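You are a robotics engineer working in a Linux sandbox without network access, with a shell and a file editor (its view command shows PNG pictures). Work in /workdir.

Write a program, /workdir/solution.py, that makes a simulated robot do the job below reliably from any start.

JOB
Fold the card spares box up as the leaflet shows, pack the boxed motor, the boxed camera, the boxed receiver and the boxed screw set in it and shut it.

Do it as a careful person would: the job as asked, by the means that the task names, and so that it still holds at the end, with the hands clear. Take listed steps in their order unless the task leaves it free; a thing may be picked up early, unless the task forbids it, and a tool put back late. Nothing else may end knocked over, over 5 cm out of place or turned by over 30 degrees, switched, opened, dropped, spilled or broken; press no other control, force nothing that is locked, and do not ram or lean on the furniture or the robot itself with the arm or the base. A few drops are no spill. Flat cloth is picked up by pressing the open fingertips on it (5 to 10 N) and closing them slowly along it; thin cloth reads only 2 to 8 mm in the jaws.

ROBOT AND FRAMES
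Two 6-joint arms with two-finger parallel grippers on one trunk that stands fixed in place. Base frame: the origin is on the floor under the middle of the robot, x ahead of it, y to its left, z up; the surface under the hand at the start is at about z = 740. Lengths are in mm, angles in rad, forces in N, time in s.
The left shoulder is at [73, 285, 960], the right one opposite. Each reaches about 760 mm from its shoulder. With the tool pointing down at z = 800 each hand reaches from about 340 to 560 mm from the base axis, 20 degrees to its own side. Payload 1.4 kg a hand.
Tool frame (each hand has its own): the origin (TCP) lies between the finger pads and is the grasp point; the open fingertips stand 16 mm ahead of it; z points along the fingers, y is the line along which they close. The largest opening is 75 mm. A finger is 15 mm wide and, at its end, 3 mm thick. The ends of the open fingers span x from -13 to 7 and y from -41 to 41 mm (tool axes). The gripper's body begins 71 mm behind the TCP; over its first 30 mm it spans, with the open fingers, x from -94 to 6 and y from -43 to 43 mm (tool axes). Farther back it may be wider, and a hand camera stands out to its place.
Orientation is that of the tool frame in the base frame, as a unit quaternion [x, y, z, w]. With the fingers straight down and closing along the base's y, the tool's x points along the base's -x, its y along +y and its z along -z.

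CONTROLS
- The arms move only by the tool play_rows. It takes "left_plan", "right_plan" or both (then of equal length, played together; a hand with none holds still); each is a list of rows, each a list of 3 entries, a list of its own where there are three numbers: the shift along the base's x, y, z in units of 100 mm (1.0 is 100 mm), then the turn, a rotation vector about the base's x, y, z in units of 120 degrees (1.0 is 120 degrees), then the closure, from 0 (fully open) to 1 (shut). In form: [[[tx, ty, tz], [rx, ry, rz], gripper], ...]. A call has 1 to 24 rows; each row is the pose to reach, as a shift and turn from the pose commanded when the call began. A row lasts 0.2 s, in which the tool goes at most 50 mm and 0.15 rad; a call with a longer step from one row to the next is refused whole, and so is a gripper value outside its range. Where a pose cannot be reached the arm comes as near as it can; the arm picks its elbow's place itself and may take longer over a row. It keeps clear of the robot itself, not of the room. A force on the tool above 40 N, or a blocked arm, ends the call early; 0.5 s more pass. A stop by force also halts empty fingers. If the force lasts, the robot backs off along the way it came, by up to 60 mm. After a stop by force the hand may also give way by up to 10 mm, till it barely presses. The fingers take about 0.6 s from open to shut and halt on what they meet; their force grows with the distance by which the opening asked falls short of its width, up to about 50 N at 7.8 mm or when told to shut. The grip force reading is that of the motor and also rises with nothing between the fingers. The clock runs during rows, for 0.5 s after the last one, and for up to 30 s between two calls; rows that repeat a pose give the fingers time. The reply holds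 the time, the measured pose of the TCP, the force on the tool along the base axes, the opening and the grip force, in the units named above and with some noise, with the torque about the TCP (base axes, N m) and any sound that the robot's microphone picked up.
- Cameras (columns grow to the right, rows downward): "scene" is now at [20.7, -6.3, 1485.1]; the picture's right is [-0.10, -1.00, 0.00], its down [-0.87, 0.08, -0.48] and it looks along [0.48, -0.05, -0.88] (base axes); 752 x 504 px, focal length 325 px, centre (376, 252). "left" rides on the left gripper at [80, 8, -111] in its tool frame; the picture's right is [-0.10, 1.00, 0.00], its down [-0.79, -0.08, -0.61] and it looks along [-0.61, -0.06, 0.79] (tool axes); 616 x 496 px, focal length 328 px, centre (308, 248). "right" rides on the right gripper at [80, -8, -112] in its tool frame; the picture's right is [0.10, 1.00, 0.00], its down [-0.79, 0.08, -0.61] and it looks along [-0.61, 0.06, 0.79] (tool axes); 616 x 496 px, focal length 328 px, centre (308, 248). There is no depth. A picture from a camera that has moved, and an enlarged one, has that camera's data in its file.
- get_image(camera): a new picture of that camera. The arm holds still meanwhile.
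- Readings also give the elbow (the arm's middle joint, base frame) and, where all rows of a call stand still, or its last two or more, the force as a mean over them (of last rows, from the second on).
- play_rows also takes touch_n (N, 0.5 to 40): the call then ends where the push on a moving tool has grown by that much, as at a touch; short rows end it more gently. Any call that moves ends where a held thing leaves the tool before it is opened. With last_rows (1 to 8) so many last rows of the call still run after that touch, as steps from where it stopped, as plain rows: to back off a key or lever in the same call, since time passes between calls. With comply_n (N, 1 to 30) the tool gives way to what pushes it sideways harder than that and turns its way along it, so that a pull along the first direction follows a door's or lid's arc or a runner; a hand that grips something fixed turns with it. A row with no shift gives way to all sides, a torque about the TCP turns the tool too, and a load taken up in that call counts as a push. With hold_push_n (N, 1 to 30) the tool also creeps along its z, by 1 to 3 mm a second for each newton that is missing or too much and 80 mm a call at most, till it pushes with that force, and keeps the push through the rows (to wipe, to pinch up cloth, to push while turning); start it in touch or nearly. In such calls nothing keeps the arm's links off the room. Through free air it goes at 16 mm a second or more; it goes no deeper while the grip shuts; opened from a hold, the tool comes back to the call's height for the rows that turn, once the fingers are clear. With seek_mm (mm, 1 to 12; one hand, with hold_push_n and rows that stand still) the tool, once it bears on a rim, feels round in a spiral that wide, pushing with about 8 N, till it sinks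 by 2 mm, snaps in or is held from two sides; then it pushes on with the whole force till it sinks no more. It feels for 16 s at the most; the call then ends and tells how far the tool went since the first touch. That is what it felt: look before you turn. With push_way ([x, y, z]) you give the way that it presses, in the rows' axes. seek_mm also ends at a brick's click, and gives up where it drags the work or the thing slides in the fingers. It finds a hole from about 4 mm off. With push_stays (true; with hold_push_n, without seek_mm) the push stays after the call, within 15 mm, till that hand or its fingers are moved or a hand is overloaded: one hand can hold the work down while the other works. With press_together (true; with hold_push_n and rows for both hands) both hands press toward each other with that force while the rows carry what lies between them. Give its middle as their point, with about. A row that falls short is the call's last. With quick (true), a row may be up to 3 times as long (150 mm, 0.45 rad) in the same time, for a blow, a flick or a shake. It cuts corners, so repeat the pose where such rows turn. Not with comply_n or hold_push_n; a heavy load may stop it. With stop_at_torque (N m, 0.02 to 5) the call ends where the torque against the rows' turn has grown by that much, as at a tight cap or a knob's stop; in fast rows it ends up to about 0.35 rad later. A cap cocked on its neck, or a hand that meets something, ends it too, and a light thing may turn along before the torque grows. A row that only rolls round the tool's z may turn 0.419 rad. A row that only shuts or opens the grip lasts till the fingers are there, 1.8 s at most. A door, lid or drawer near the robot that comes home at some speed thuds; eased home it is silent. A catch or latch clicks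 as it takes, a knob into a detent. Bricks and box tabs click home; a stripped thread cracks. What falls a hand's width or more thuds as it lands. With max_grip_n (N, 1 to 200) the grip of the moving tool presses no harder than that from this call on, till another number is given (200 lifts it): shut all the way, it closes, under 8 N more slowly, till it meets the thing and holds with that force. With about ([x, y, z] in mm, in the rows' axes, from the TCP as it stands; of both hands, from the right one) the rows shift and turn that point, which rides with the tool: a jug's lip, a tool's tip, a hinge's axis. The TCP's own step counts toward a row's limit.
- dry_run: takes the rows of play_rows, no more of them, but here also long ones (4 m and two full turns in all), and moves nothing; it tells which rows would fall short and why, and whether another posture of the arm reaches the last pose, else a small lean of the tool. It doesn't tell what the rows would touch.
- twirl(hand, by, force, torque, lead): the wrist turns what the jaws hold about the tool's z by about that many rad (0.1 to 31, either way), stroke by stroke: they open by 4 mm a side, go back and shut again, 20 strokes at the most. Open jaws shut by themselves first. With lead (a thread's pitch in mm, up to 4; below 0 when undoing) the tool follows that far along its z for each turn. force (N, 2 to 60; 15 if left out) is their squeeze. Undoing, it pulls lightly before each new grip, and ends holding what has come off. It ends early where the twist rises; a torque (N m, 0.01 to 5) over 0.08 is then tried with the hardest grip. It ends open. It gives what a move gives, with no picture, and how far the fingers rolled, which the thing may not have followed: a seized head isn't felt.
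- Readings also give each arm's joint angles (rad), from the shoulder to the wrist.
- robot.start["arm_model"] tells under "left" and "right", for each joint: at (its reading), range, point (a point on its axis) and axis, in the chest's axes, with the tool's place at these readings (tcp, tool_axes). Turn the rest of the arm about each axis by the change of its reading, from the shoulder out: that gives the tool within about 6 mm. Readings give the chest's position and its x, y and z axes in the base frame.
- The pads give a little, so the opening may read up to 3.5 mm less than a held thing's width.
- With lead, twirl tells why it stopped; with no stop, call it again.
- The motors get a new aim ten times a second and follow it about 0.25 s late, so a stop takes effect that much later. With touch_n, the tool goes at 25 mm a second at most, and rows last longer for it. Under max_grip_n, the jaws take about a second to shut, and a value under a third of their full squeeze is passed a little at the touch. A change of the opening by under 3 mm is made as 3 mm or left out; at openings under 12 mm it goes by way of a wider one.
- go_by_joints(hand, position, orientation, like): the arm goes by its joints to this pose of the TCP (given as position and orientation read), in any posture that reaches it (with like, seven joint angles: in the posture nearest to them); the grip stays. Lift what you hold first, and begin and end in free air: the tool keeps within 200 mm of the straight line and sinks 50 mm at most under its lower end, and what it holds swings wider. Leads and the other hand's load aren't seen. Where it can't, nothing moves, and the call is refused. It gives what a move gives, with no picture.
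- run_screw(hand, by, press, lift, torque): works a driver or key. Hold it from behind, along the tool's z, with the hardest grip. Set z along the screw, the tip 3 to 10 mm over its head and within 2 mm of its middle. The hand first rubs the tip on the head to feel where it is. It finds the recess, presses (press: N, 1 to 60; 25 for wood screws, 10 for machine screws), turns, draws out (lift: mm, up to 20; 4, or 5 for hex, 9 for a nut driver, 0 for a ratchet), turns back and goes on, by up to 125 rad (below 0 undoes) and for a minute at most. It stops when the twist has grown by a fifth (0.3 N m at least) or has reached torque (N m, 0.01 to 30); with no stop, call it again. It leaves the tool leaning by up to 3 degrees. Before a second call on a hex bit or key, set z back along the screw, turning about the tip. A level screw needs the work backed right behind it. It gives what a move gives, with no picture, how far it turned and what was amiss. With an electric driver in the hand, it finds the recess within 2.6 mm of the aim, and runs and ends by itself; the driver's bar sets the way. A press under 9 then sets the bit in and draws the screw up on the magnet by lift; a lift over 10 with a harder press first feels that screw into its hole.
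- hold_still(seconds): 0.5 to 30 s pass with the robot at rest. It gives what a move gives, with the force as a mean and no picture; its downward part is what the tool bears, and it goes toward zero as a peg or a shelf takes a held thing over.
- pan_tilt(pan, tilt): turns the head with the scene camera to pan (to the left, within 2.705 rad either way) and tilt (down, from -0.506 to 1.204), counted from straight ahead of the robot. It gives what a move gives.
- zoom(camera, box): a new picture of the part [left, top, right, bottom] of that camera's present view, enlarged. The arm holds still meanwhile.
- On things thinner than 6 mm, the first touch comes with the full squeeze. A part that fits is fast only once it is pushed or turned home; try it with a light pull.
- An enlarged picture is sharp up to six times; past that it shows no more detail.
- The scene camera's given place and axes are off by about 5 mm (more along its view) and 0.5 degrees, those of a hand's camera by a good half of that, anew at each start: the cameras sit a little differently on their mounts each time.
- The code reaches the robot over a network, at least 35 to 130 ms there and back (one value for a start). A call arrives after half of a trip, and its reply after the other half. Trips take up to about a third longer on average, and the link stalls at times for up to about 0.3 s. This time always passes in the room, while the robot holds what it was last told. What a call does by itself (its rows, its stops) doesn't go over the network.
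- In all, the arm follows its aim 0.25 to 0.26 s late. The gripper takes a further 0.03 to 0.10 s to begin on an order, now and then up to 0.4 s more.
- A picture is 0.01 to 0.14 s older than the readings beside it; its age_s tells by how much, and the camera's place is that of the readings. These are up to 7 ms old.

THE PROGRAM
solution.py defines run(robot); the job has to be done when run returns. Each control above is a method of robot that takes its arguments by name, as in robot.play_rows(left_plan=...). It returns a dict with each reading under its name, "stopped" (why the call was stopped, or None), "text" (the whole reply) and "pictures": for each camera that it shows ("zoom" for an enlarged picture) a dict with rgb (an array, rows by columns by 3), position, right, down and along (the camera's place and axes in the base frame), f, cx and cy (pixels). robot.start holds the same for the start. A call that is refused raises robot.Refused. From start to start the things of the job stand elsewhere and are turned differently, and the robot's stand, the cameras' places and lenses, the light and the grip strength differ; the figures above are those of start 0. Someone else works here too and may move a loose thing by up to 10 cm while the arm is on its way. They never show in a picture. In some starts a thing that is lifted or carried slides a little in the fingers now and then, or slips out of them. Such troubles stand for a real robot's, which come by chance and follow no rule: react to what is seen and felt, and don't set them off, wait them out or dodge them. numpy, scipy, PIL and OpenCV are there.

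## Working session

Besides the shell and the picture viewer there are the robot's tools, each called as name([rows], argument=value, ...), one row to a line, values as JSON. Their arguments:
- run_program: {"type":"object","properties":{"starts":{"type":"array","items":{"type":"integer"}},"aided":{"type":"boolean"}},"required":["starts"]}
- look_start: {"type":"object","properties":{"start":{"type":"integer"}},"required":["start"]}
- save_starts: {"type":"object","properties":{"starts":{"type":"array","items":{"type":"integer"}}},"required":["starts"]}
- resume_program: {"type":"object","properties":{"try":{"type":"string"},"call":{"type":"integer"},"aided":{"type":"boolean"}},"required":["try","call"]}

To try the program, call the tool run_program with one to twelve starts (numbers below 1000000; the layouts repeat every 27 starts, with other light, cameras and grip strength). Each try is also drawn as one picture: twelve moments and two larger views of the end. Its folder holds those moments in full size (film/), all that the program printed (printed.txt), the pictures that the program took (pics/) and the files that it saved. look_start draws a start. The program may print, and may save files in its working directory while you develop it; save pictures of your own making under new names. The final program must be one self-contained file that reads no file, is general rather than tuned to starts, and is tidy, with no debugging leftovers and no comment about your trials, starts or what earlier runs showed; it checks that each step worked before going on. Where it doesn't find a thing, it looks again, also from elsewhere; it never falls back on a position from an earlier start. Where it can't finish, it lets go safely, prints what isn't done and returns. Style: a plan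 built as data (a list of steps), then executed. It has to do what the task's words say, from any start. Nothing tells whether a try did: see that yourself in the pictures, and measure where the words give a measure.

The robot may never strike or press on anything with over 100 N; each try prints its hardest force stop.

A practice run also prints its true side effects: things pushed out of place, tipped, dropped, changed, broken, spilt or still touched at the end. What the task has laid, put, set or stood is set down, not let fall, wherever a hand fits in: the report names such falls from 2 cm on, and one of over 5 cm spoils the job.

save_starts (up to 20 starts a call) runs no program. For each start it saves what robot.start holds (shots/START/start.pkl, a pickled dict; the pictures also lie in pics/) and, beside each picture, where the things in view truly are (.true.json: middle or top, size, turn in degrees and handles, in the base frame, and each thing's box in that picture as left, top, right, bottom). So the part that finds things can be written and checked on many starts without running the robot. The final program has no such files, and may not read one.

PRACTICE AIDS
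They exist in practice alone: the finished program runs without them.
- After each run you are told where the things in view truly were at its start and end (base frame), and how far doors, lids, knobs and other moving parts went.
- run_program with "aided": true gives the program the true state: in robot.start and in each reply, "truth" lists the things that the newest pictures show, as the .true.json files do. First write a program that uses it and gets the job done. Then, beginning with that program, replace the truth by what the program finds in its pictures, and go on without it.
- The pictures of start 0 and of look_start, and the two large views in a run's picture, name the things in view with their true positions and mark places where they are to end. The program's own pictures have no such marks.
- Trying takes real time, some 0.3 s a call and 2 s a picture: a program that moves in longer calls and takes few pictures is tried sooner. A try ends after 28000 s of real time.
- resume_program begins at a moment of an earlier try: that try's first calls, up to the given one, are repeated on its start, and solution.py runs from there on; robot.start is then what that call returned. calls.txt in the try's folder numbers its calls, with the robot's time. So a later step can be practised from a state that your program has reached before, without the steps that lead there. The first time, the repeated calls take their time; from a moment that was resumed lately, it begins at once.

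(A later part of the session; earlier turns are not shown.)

```bash
cd /workdir; cat src/30_vision.py src/40_calib.py; cat dev/smoke.py dev/go dev/off.py dev/m.py dev/o
```

```text
# ---------------------------------------------------------------- seeing the flat blank

HALF_OUTLINE = [
    (303, 76.3), (265.5, 87.6), (265.5, 93.2), (259, 93.2), (245, 129.8), (169.3, 129.8), (152, 120.8),
    (139, 111), (130, 100), (128, 93.2), (122.7, 93.2), (122.7, 97.2), (73.3, 97.2), (73.3, 100.2),
    (126.2, 100.2), (126.2, 130.3), (106.5, 140.3), (73.3, 140.3), (73.3, 142.1), (-73.3, 142.1),
    (-73.3, 140.3), (-112.5, 140.3), (-132.7, 130.3), (-132.7, 100.2), (-73.3, 100.2), (-73.3, 98.3),
    (-123, 98.3), (-123, 94.4), (-172.4, 91.4), (-172.4, 71), (-175.4, 69.5), (-175.4, 37.5), (-172.4, 36)]
OUTLINE = np.array(HALF_OUTLINE + [(u, -v) for u, v in HALF_OUTLINE[::-1]])


class Camera:
    """A picture with the pinhole that took it; the columns of R are right, down and along."""

    def __init__(self, rgb, p, R, f, centre):
        self.rgb, self.p, self.R, self.f, self.centre = rgb, p, R, f, centre

    @classmethod
    def of(cls, picture):
        axes = np.column_stack([picture["right"], picture["down"], picture["along"]])
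        return cls(np.asarray(picture["rgb"]), np.array(picture["position"], float), expm(logm(axes)),
                   float(picture["f"]), vec(picture["cx"], picture["cy"]))

    def placed(self, p, R):
        return Camera(self.rgb, p, R, self.f, self.centre)

    def nudged(self, x):
        return self.placed(self.p + x[3:], expm(x[:3]) @ self.R)

    def project(self, points):
        local = (points - self.p) @ self.R
        return self.centre + self.f * local[..., :2] / np.maximum(local[..., 2:], 1.0)

    def plan_view(self, image, corner, size, scale, z):
        """The image as seen from above on the level z; rows run along x, columns along y."""
        x, y = np.meshgrid(*(c + np.arange(0, s, scale) for c, s in zip(corner, size)), indexing="ij")
        pixels = self.project(np.stack([x, y, np.full(x.shape, z)], -1)).astype(np.float32) - 0.5
        return cv2.remap(image, pixels[..., 0], pixels[..., 1], cv2.INTER_LINEAR, borderMode=cv2.BORDER_REPLICATE)

    def blocked(self):
        """Where the picture shows the black hands, with a margin."""
        value = cv2.blur(self.rgb.max(2), (3, 3))
        dark = (value < 0.36 * np.percentile(value, 97)).astype(np.uint8)
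        return cv2.dilate(cv2.morphologyEx(dark, cv2.MORPH_OPEN, np.ones((7, 7))), np.ones((9, 9)))


def sample(image, pixels, order=1, outside=0.0):
    return map_coordinates(image, [pixels[..., 1] - 0.5, pixels[..., 0] - 0.5], order=order, cval=outside)


def outline_points(middle, angle):
    """Points along the flat blank's rim, their outward normals, and which of them face a slit."""
    points, normals = [], []
    for a, b in zip(OUTLINE, np.roll(OUTLINE, -1, 0)):
        length = norm(b - a)
        along = (b - a) / length
        for t in np.linspace(1.5, length - 1.5, int(length / 3) if length > 8 else 0):
            points.append([*(a + t * along), CARD])
            normals.append([along[1], -along[0], 0])
    points, normals = np.array(points), np.array(normals)
    slit = (np.abs(np.abs(points[:, 1]) - 99) < 2.5) & (np.abs(normals[:, 1]) > 0.99)
    return points @ rz(angle).T + vec(*middle, TABLE), normals @ rz(angle).T, slit


def image_normals(camera, points, tangents, outward):
    pixels = camera.project(points)
    t = camera.project(points + tangents) - pixels
    n = np.stack([t[:, 1], -t[:, 0]], 1) / np.maximum(np.linalg.norm(t, axis=1), 1e-9)[:, None]
    return pixels, n * np.sign(np.sum(n * (camera.project(points + outward) - pixels), 1))[:, None]


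def find_edges(image, blocked, pixels, normals, reach, least):
    """Offset along each normal to the steepest fall in brightness, and whether there is one."""
    steps = np.arange(-reach, reach + 0.1, 0.5)
    spots = pixels[:, None] + normals[:, None] * steps[None, :, None]
    fall = -np.gradient(sample(image, spots), axis=1) * (1 - sample(blocked, spots, 0, 1))
    fall[:, [0, -1]] = 0
    row, best = np.arange(len(pixels)), np.clip(fall.argmax(1), 1, len(steps) - 2)
    a, b, c = fall[row, best - 1], fall[row, best], fall[row, best + 1]
    offset = steps[best] + 0.25 * np.clip((a - c) / (a - 2 * b + c - 1e-9), -2, 2)
    return offset, (b > least) & (a > 0) & (c > 0)


def robust_step(jacobian, offsets, prior, wide, narrow):
    """Least squares that gives outliers less and less say; also the information matrix."""
    x = np.zeros(jacobian.shape[1])
    for scale in np.geomspace(wide, narrow, 8):
        weight = (1 + ((offsets - jacobian @ x) / scale) ** 2) ** -1.5
        information = jacobian.T @ (jacobian * weight[:, None]) + prior
        x = np.linalg.solve(information, jacobian.T @ (weight * offsets))
    return x, information


def log_blue(camera, blur):
    return cv2.GaussianBlur(np.log(camera.rgb[..., 2].astype(np.float32) + 15), (0, 0), blur)


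def search_blank(camera):
    """Rough middle and heading of the flat blank in a picture of the scene camera."""
    scale, corner, half = 3.0, vec(-120, -560), 112
    view = camera.plan_view(log_blue(camera, 1.0), corner, (1110, 1350), scale, TABLE + CARD)
    view = np.clip(view, np.percentile(view, 99) - 0.75, None)
    best = (-np.inf, None, None)
    for angle in rad(np.arange(-60, 61, 2.5)):
        inside = np.zeros((2 * half + 1, 2 * half + 1), np.float32)
        polygon = OUTLINE @ rz(angle)[:2, :2].T / scale + half
        cv2.fillPoly(inside, [np.round(polygon[:, ::-1]).astype(np.int32)], 1)
        template = inside - cv2.GaussianBlur(inside, (0, 0), 4)
        _, score, _, (col, row) = cv2.minMaxLoc(cv2.matchTemplate(view, template, cv2.TM_CCORR))
        if score > best[0]:
            best = (score, corner + scale * vec(row + half, col + half), angle)
    return best[1:]


def search_camera(camera, pivot, middle, angle):
    """Rough pose of a hand camera that may be turned by some degrees about the fingertips."""
    points, normals, slit = outline_points(middle, angle)
    points, normals = points[~slit][::3], normals[~slit][::3]
    image, blocked = log_blue(camera, 1.5), camera.blocked()
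    random = np.random.default_rng(0)
    mean, spread = np.zeros(6), np.diag(np.r_[rad([4.5, 4.5, 3]), 8, 8, 6] ** 2)

    def candidate(x):
        return camera.placed(pivot + expm(x[:3]) @ (camera.p - pivot) + x[3:], expm(x[:3]) @ camera.R)

    for gap in (14, 10, 7, 5, 3.5):
        pairs = np.array([points - gap * normals, points + gap * normals])
        tried = random.multivariate_normal(mean, spread, 1200)
        pixels = np.array([candidate(x).project(pairs) for x in tried])
        value, seen = sample(image, pixels, 0), sample(blocked, pixels, 0, 1).max(1) == 0
        score = np.sum(seen * (np.clip(value[:, 0] - value[:, 1], 0, 0.35) - 0.1), 1)
        elite = tried[np.argsort(-score)[:40]]
        mean, spread = elite.mean(0), 1.5 * np.cov(elite.T)
    return candidate(mean)


def fit_camera(camera, middle, angle, reaches=(14, 9, 6, 4, 3, 3)):
    """Camera pose that lays the blank's rim on its edges, its covariance and the count of hits."""
    points, normals, slit = outline_points(middle, angle)
    tangents, blocked = np.cross(Z, normals), camera.blocked()
    coarse = log_blue(camera, 2.0)
    fine = cv2.GaussianBlur(camera.rgb[..., 2].astype(np.float32), (0, 0), 0.7)
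    probes = np.diag([1e-4] * 3 + [1e-2] * 3)
    for reach in reaches:
        pixels, n = image_normals(camera, points, tangents, normals)
        if reach > 6:
            offsets, found = find_edges(coarse, blocked, pixels, n, reach, 0.015)
            found &= ~slit
        else:
            offsets, found = find_edges(fine, blocked, pixels, n, reach, 4.0)
        jacobian = np.stack([np.sum((camera.nudged(d).project(points) - pixels) * n, 1) / d.sum() for d in probes], 1)
        x, information = robust_step(jacobian[found], offsets[found], np.diag([1.0] * 3 + [1e-3] * 3),
                                     reach / 2, max(reach / 15, 0.4))
        camera = camera.nudged(x)
    hits = int(np.sum(np.abs(offsets - jacobian @ x)[found] < 0.6))
    return camera, np.linalg.inv(information), hits


# ---------------------------------------------------------------- finding the blank, calibrating the arms

# Wrist pitch, swing and roll (degrees) of the views from which a hand looks at the blank.
CALIBRATION_VIEWS = [(85, 0, 0), (75, 25, 60), (55, -15, 100), (95, -25, 45), (60, 0, 0), (95, 25, -45),
                     (55, 15, -100), (75, -25, -60), (90, 0, -90), (70, 20, 0), (90, 0, 90), (70, -20, 0)]


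def rest_pose(hand):
    return vec(300, 345 * SIDE[hand], 985), ry(rad(-12)) @ DOWN, 0.0


def park(rig, hands=HANDS):
    rig.travel({hand: rest_pose(hand) for hand in hands})


def blank_corners(middle, angle, margin=25):
    grown = OUTLINE + margin * np.sign(OUTLINE)
    return np.c_[grown, np.zeros(len(grown))] @ rz(angle).T + vec(*middle, TABLE)


def find_blank(rig):
    """Middle and heading of the flat blank; levels the scene camera on it."""
    wide = rig.overview([(x, y, TABLE) for x in (120, 820) for y in (-250, 500)])
    middle, angle = search_blank(wide)
    close = rig.overview(blank_corners(middle, angle))
    fitted, _, hits = fit_camera(close, middle, angle)
    if hits < 250:
        return None
    rig.scene = rig.scene.placed(fitted.p, fitted.R)
    return middle, angle


def viewpoint(arm, target, pitch, swing, roll):
    """A pose with these wrist angles from which the hand camera sees target, or None."""
    toward = unit((target - arm.base) * vec(1, 1, 0))
    R = rz(np.arctan2(toward[1], toward[0])) @ ry(rad(pitch)) @ rz(rad(swing)) @ rx(rad(roll)) @ TOOL_AT_ZERO
    sight = R @ arm.mount[1] @ unit([0, -0.22, 1])
    offset = R @ (arm.mount[0] - TCP_TO_TIP)
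    if sight[2] > -0.35:
        return None
    tip = target - sight * (105 + offset[2]) / -sight[2] - offset
    for retreat in range(0, 200, 15):
        if slack(arm.joints(tip - retreat * toward, R)) > 0.15:
            return tip - retreat * toward, R, 0.0
    return None


def fit_arm(arm, views):
    """Adapt the arm's errors to views of (joint readings, camera pose, covariance); their misfits."""
    whiteners = []
    for q, p, _, covariance in views:
        _, _, points, axes = chain(arm.hand, q)
        play = np.c_[axes, np.cross(axes, p - points)].T * rad([0.1, 0.04, 0.05, 0.1, 0.1, 0.1])
        floor = np.diag(np.r_[rad([0.05] * 3), 0.2, 0.2, 0.2] ** 2)
        whiteners.append(np.linalg.inv(np.linalg.cholesky(covariance + play @ play.T + floor)))

    def misfits(x):
        rows = []
        for (q, p, R, _), whitener in zip(views, whiteners):
            lens_p, lens_R = arm.lens(q, arm.ERROR_MEAN + x * arm.ERROR_SPREAD)
            rows.append(whitener @ np.r_[logm(lens_R @ R.T), lens_p - p])
        return np.array(rows)

    x = (arm.error - arm.ERROR_MEAN) / arm.ERROR_SPREAD
    x = least_squares(lambda x: np.r_[misfits(x).ravel(), x], x, loss="soft_l1", f_scale=2.0, max_nfev=15).x
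    arm.error = arm.ERROR_MEAN + x * arm.ERROR_SPREAD
    return np.sqrt(np.mean(misfits(x) ** 2, 1))


def calibrate(rig, hand, middle, angle):
    """Look at the flat blank from several sides to learn where the fingertips truly are."""
    arm, views = rig.arm[hand], []
    target = vec(*middle, TABLE) + rz(angle) @ vec(10, 0, 0)
    for angles in CALIBRATION_VIEWS:
        pose = viewpoint(arm, target, *angles)
        if pose is None:
            continue
        rig.travel({hand: pose})
        camera = rig.look(hand)
        if len(views) < 2:
            camera = search_camera(camera, arm.pose()[0], middle, angle)
        camera, covariance, hits = fit_camera(camera, middle, angle)
        dbg("view", hand, angles, hits, "lag", arm.pose()[0] - pose[0], deg(arm.q - arm.goal))
        if hits > 110 and np.sqrt(covariance.diagonal()[3:].max()) < 3:
            views.append((arm.q, camera.p, camera.R, covariance))
            misfit = fit_arm(arm, views)
            if len(views) >= 8:
                break
    park(rig, [hand])
    if len(views) < 5 or np.median(misfit) > 2.5:
        raise Failed("the %s hand's camera could not be set against the blank" % hand)
    dbg(hand, "misfit", misfit, "err", deg(arm.error[:9]), arm.error[9:12], arm.error[15:18], "band", deg(arm.band), deg(arm.bias))


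"""kinematic smoke test of solution.py: exceptions, joint limits, hand-hand / plate clearances"""
import sys, os, pickle, json, numpy as np
sys.path.insert(0, '/workdir'); os.chdir('/tmp')
import solution as S
def spheres(h, q, o):
    p, R, pts, _ = S.chain(h, q); L = []
    for z in (0, 15, 30, 45, 60, 72, 85):
        for x in np.linspace(np.interp(z, (0, 54, 72), (-6, -57, -94)), 6, 2 + z // 15):
            for k in (-1, 1): L.append((x, k * min(45, o / 2 + 3 + .12 * z + .0016 * z * z), -z, 0))
    L += [(x, y, z, 0) for x in (-94, -68, -42, -16, 10) for y in (-45, -22, 0, 22, 45) for z in (-87, -110)]
    L += [(-44, 0, z, 29) for z in (-125, -150)] + [(80, 8 * S.SIDE[h], -127, 17), (20, 0, -135, 6), (50, 0, -131, 6)]
    L = np.array(L, float); W = np.c_[p + (L[:, :3] + [0, 0, 16]) @ R.T, L[:, 3]]
    return np.r_[W, links(h, q)]
def links(h, q):
    p, R, pts, ax = S.chain(h, q); sh, el, fa, wr = pts[1:5]; f = S.unit(fa - el)
    R2 = np.column_stack([f, ax[1], np.cross(f, ax[1])]) @ S.ry(np.arctan2(60, 245))
    L = [(wr, 42), (wr + 60 * S.SIDE[h] * ax[4], 38), (fa, 46)] + [(el + R2 @ S.vec(x, 0, 60), r) for x, r in ((180, 36), (120, 36), (65, 40), (10, 45))] + [(sh + t * (el - sh), r) for t, r in ((1, 56), (.75, 52), (.5, 42))]
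    return np.array([[*a, r] for a, r in L])
import glob
def truth(i):
    T = {}
    for f in glob.glob('/workdir/shots/%d/pics/*.true.json' % i):
        for a in json.load(open(f))['things']: T[a['name']] = a
    return T
def boxdist(c, lo, hi):
    d = np.maximum(np.array(lo) - c[:, :3], c[:, :3] - np.array(hi)); return (np.linalg.norm(np.maximum(d, 0), axis=1) + np.minimum(d.max(1), 0) - c[:, 3]).min()
ROOM = json.load(open('/workdir/dev/room.json')) if os.path.exists('/workdir/dev/room.json') else {}
class Fake:
    class Refused(Exception): pass
    def __init__(s, lay):
        s.start = pickle.load(open('/workdir/shots/%d/start.pkl' % lay, 'rb')); s.n = 0; s.rows = 0; s.warn = {}; s.lay = lay
        s.T = truth(lay); s.start['truth'] = list(s.T.values()); s.tray = S.vec(*s.T['order tray']['centre'][:2]); s.room = ROOM.get(str(lay), dict(tub=list(s.tray + (82, 608)), leaf=s.tray[0] + 365, edge=s.tray[0] - 180))
        st = pickle.loads(S.zlib.decompress(S.base64.b64decode(S.STATE))) if S.STATE else None
        s.aim = {h: st['arms'][h]['aim'] if st else S.Arm(h, s.start).aim for h in S.HANDS}; s.w = {h: 0. for h in S.HANDS}; s.n = st['n'] if st else 0
        if st: s.tray = st['extra'].get('tray', S.vec(339, -173)); s.room = dict(s.room, tub=list(s.tray + (82, 608)))
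        s.q = {h: S.inverse(h, *s.aim[h]) for h in S.HANDS}
    def reply(s):
        r = dict(stopped=None, text='', pictures={}, t=0., heard='click')
        for h in S.HANDS:
            q = s.q[h]; r.update({h + '_joint angles': np.insert(q, 2, 0), h + '_position': S.chain(h, q)[0], h + '_width': max(2, s.w[h]), h + '_force': [0, 0, 0], h + '_torque': [0, 0, 0], h + '_finger_force': 0})
        return r
    def note(s, key, value, info=''):
        f = sys._getframe(); names = []
        while f:
            if f.f_code.co_filename.endswith('solution.py') and f.f_code.co_name not in ('call', 'send', 'move', 'travel', 'run', 'experiment', 'early', 'late', 'execute'):
                names.append(f.f_code.co_name + ''.join(':' + str(f.f_locals[k]) for k in ('panel',) if k in f.f_locals and f.f_code.co_name.startswith('fold')))
            f = f.f_back
        key = (key, '<'.join(names[:3]))
        if key not in s.warn or value < s.warn[key][0]: s.warn[key] = (value, s.n, info)
    def check(s, q, tag):
        B = {h: spheres(h, q[h], s.w[h]) for h in S.HANDS}; a, b = B['left'], B['right']
        D = np.linalg.norm(a[:, None, :3] - b[None, :, :3], axis=2) - a[:, None, 3] - b[None, :, 3]; d = D.min()
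        nm = lambda i: ['upper', 'elbow', 'elbow', 'fa4', 'fa3', 'fa2', 'fa1', 'pitchlink', 'motor', 'wrist', 'stalk', 'stalk', 'cam', 'cyl', 'cyl'][len(a) - 1 - i] if len(a) - 1 - i < 15 else 'body' if len(a) - 1 - i < 65 else 'finger'
        if d < 16: s.note('hands' + tag, d, '/'.join(map(nm, np.unravel_index(D.argmin(), D.shape))))
        for h in S.HANDS:
            c = B[h][:-3]; d = (np.hypot(np.maximum(c[:, 0] - 147, 0), np.maximum(c[:, 2] - 893, 0)) - c[:, 3]).min()
            if d < 14 and tag: s.note('plate ' + h + tag, d)
            if tag: continue
            d = boxdist(c, (*s.room['tub'], 0), (900, 900, 830))
            if d < 20: s.note('tub ' + h, d)
            d = s.room['leaf'] - (c[:, 0] + c[:, 3]).max()
            if d < 20: s.note('leaf ' + h, d)
            d = (c[30:, 2] - c[30:, 3]).min() - 740
            if d < 6: s.note('table ' + h, d)
            if h == 'left':
                d = boxdist(c, (*(s.tray - 80), 0), (*(s.tray + 80), 775))
                if d < 12: s.note('parts ' + h, d)
    def send(s, rows):
        for i in range(len(next(iter(rows.values())))):
            for h in rows:
                q = s.q[h] = rows[h][i][0]; s.w[h] = rows[h][i][1]; m = np.minimum(q - S.JOINT_LOW, S.JOINT_HIGH - q)
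                if m.min() < .04: s.note('limit %s j%d' % (h, m.argmin()), S.deg(m.min()), np.round(S.chain(h, q)[0]))
            s.check(s.q, '')
    def play_rows(s, **k):
        n = max(len(k.get(h + '_plan', [])) for h in S.HANDS); s.rows += n; start = dict(s.aim)
        for i in range(n):
            for h in S.HANDS:
                if h + '_plan' in k:
                    t, r, _ = k[h + '_plan'][i]; s.aim[h] = (start[h][0] + 100 * np.array(t), S.expm(np.array(r) * S.rad(120)) @ start[h][1])
            if i % 2 or i == n - 1: s.check({h: S.inverse(h, *s.aim[h]) for h in S.HANDS}, ' aim')
        s.n += 1; return s.reply()
    def hold_still(s, **k): s.n += 1; s.rows += 5 * k['seconds']; return s.reply()
    def go_by_joints(s, **k): s.n += 1; return s.reply()
    def pan_tilt(s, **k): return s.reply()
    def get_image(s, camera): s.n += 1; return dict(text='', pictures={camera: s.start['pictures'][camera]})
    def zoom(s, camera, box): s.n += 1; return dict(text='', pictures={'zoom': s.start['pictures'][camera]})
def one(lay):
    os.makedirs('/tmp/s%d' % lay, exist_ok=True); os.chdir('/tmp/s%d' % lay); S._OUT.clear()
    f = Fake(lay); S.SMOKE = f
    def spy(rig, rows, **o): f.send(rows); return SEND(rig, rows, **o)
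    S.Rig.send = spy; b = f.T['card spares box']; S.find_blank = lambda rig: (S.vec(*b['centre'][:2]), S.rad(b['yaw'] + 90))
    S.Spy.show = lambda *a: None; S.truth_pose = lambda T, n: S.find_blank(None)
    S.run(f); t = open('out.txt').read()
    return f.warn, t[t.index('Traceback') if 'Traceback' in t else -700:] if 'Error' in t or 'Failed' in t else '', f.n, f.rows
SEND = S.Rig.send
if __name__ == '__main__':
    lays = [int(a) for a in sys.argv[1:]] or [1]; W = {}
    for lay, (warn, err, n, rows) in zip(lays, multiprocessing.Pool(2).map(one, lays, 1)):
        for k, v in warn.items(): W.setdefault(k, []).append((lay, *v))
        if err: print(lay, err[-600:])
    for (k, where), L in W.items(): print(k, where, ' '.join('%d:%.0f' % l[:2] for l in L), min(L, key=lambda l: l[1])[3])
    print('smoke done', n, 'calls', rows, 'rows')
#!/bin/bash
# go EXP [RUN TAG]: build with helpers and smoke test (LAY="0 2 10" for layouts)
cd /workdir; cat dev/x.py dev/p.py $1 > /tmp/e.py; dev/b.sh /tmp/e.py $2 $3 && python3 dev/smoke.py $LAY
"""offline helpers"""
import glob, numpy as np
np.set_printoptions(suppress=True, precision=1, linewidth=200)
src=''.join(open(f).read() for f in sorted(glob.glob('/workdir/src/*.py')))
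def dbg(*a): pass
exec(src)
def sl(h,tip,R):
    q=inverse(h,tip-R@TCP_TO_TIP,R); m=np.minimum(q-JOINT_LOW,JOINT_HIGH-q); return deg(m.min()), int(m.argmin())
import sys as _s, types as _t
_m=_t.ModuleType('solution'); _m.__dict__.update(globals()); _s.modules['solution']=_m; S=_m
_src=open('/workdir/dev/smoke.py').read(); exec(_src[_src.index('def spheres'):_src.index('import glob')])
def ik(h,pose):
    p=pose[0]-pose[1]@TCP_TO_TIP; q=inverse(h,p,pose[1]); s=deg(slack(q))
    return q,(s if norm(chain(h,q)[0]-p)<1 else -10-norm(chain(h,q)[0]-p)/3)
def margins(poses):
    """poses: {hand: pose} -> (slack deg, hands mm, plate mm, table mm)"""
    B={};s=99;pl=99;tb=99
    for h,p in poses.items():
        q,m=ik(h,p); s=min(s,m); c=B[h]=spheres(h,q,p[2] if len(p)>2 else 0)
        pl=min(pl,(np.hypot(np.maximum(c[:,0]-147,0),np.maximum(c[:,2]-893,0))-c[:,3]).min()); tb=min(tb,(c[30:,2]-c[30:,3]).min()-740)
    d=199
    if len(B)==2:
        a,b=B['left'],B['right']; d=(np.linalg.norm(a[:,None,:3]-b[None,:,:3],axis=2)-a[:,None,3]-b[None,:,3]).min()
    return np.array([s,d,pl,tb])
def worst(L): return np.min([margins(p) for p in L],0)
def merit(m): return min(m[0],(m[1]-15)*.7,m[2]*.8,m[3])
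#!/usr/bin/env python3
"""montage: m.py RUN cols width names..."""
import sys, glob
from PIL import Image, ImageDraw
run=sorted(glob.glob('/workdir/runs/%s*'%('' if sys.argv[1]=='last' else sys.argv[1])),key=lambda p:int(p.split('/')[-1].split('_')[0]))[-1]
cols=int(sys.argv[2]); w=int(sys.argv[3]); fs=[]
for n in sys.argv[4:] or ['*']:
    if n.startswith('f'): fs+=sorted(glob.glob(run+'/film/%s*.png'%n[1:]))
    elif '-' in n and n[0].isdigit():
        a,b=map(int,n.split('-')); fs+=[f for f in sorted(glob.glob(run+'/pics/*.png')) if a<=int(f.split('/')[-1].split('_')[0])<=b]
    elif n.isdigit(): fs+=sorted(glob.glob(run+'/pics/%03d_*.png'%int(n)))
    elif n.startswith('/'): fs+=sorted(glob.glob(run+n))
    else: fs+=[f for f in sorted(glob.glob(run+'/pics/*%s*.png'%n)) if '/000_' not in f]
ims=[Image.open(f).convert('RGB') for f in fs]
h=int(w*min(i.height/i.width for i in ims))
W=Image.new('RGB',(w*cols,h*((len(ims)+cols-1)//cols)))
for k,(f,i) in enumerate(zip(fs,ims)):
    s=min(w/i.width,h/i.height); i=i.resize((int(i.width*s),int(i.height*s)),Image.LANCZOS)
    d=ImageDraw.Draw(i); t=f.split('/')[-1][:-4]; d.rectangle([0,0,6*len(t)+4,12],fill='black'); d.text((2,0),t,fill='yellow')
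    W.paste(i,((k%cols)*w,(k//cols)*h))
W.save('/workdir/pics/m.png'); print(run,len(ims),W.size)
#!/bin/bash
# o [N] [width]: out.txt of the last N runs
cd /workdir; for d in $(ls -d runs/*/ | sort -t/ -k2 -n | tail -${1:-1}); do echo "== ${d:5}"; cut -c1-${2:-260} $d/out.txt; done
```

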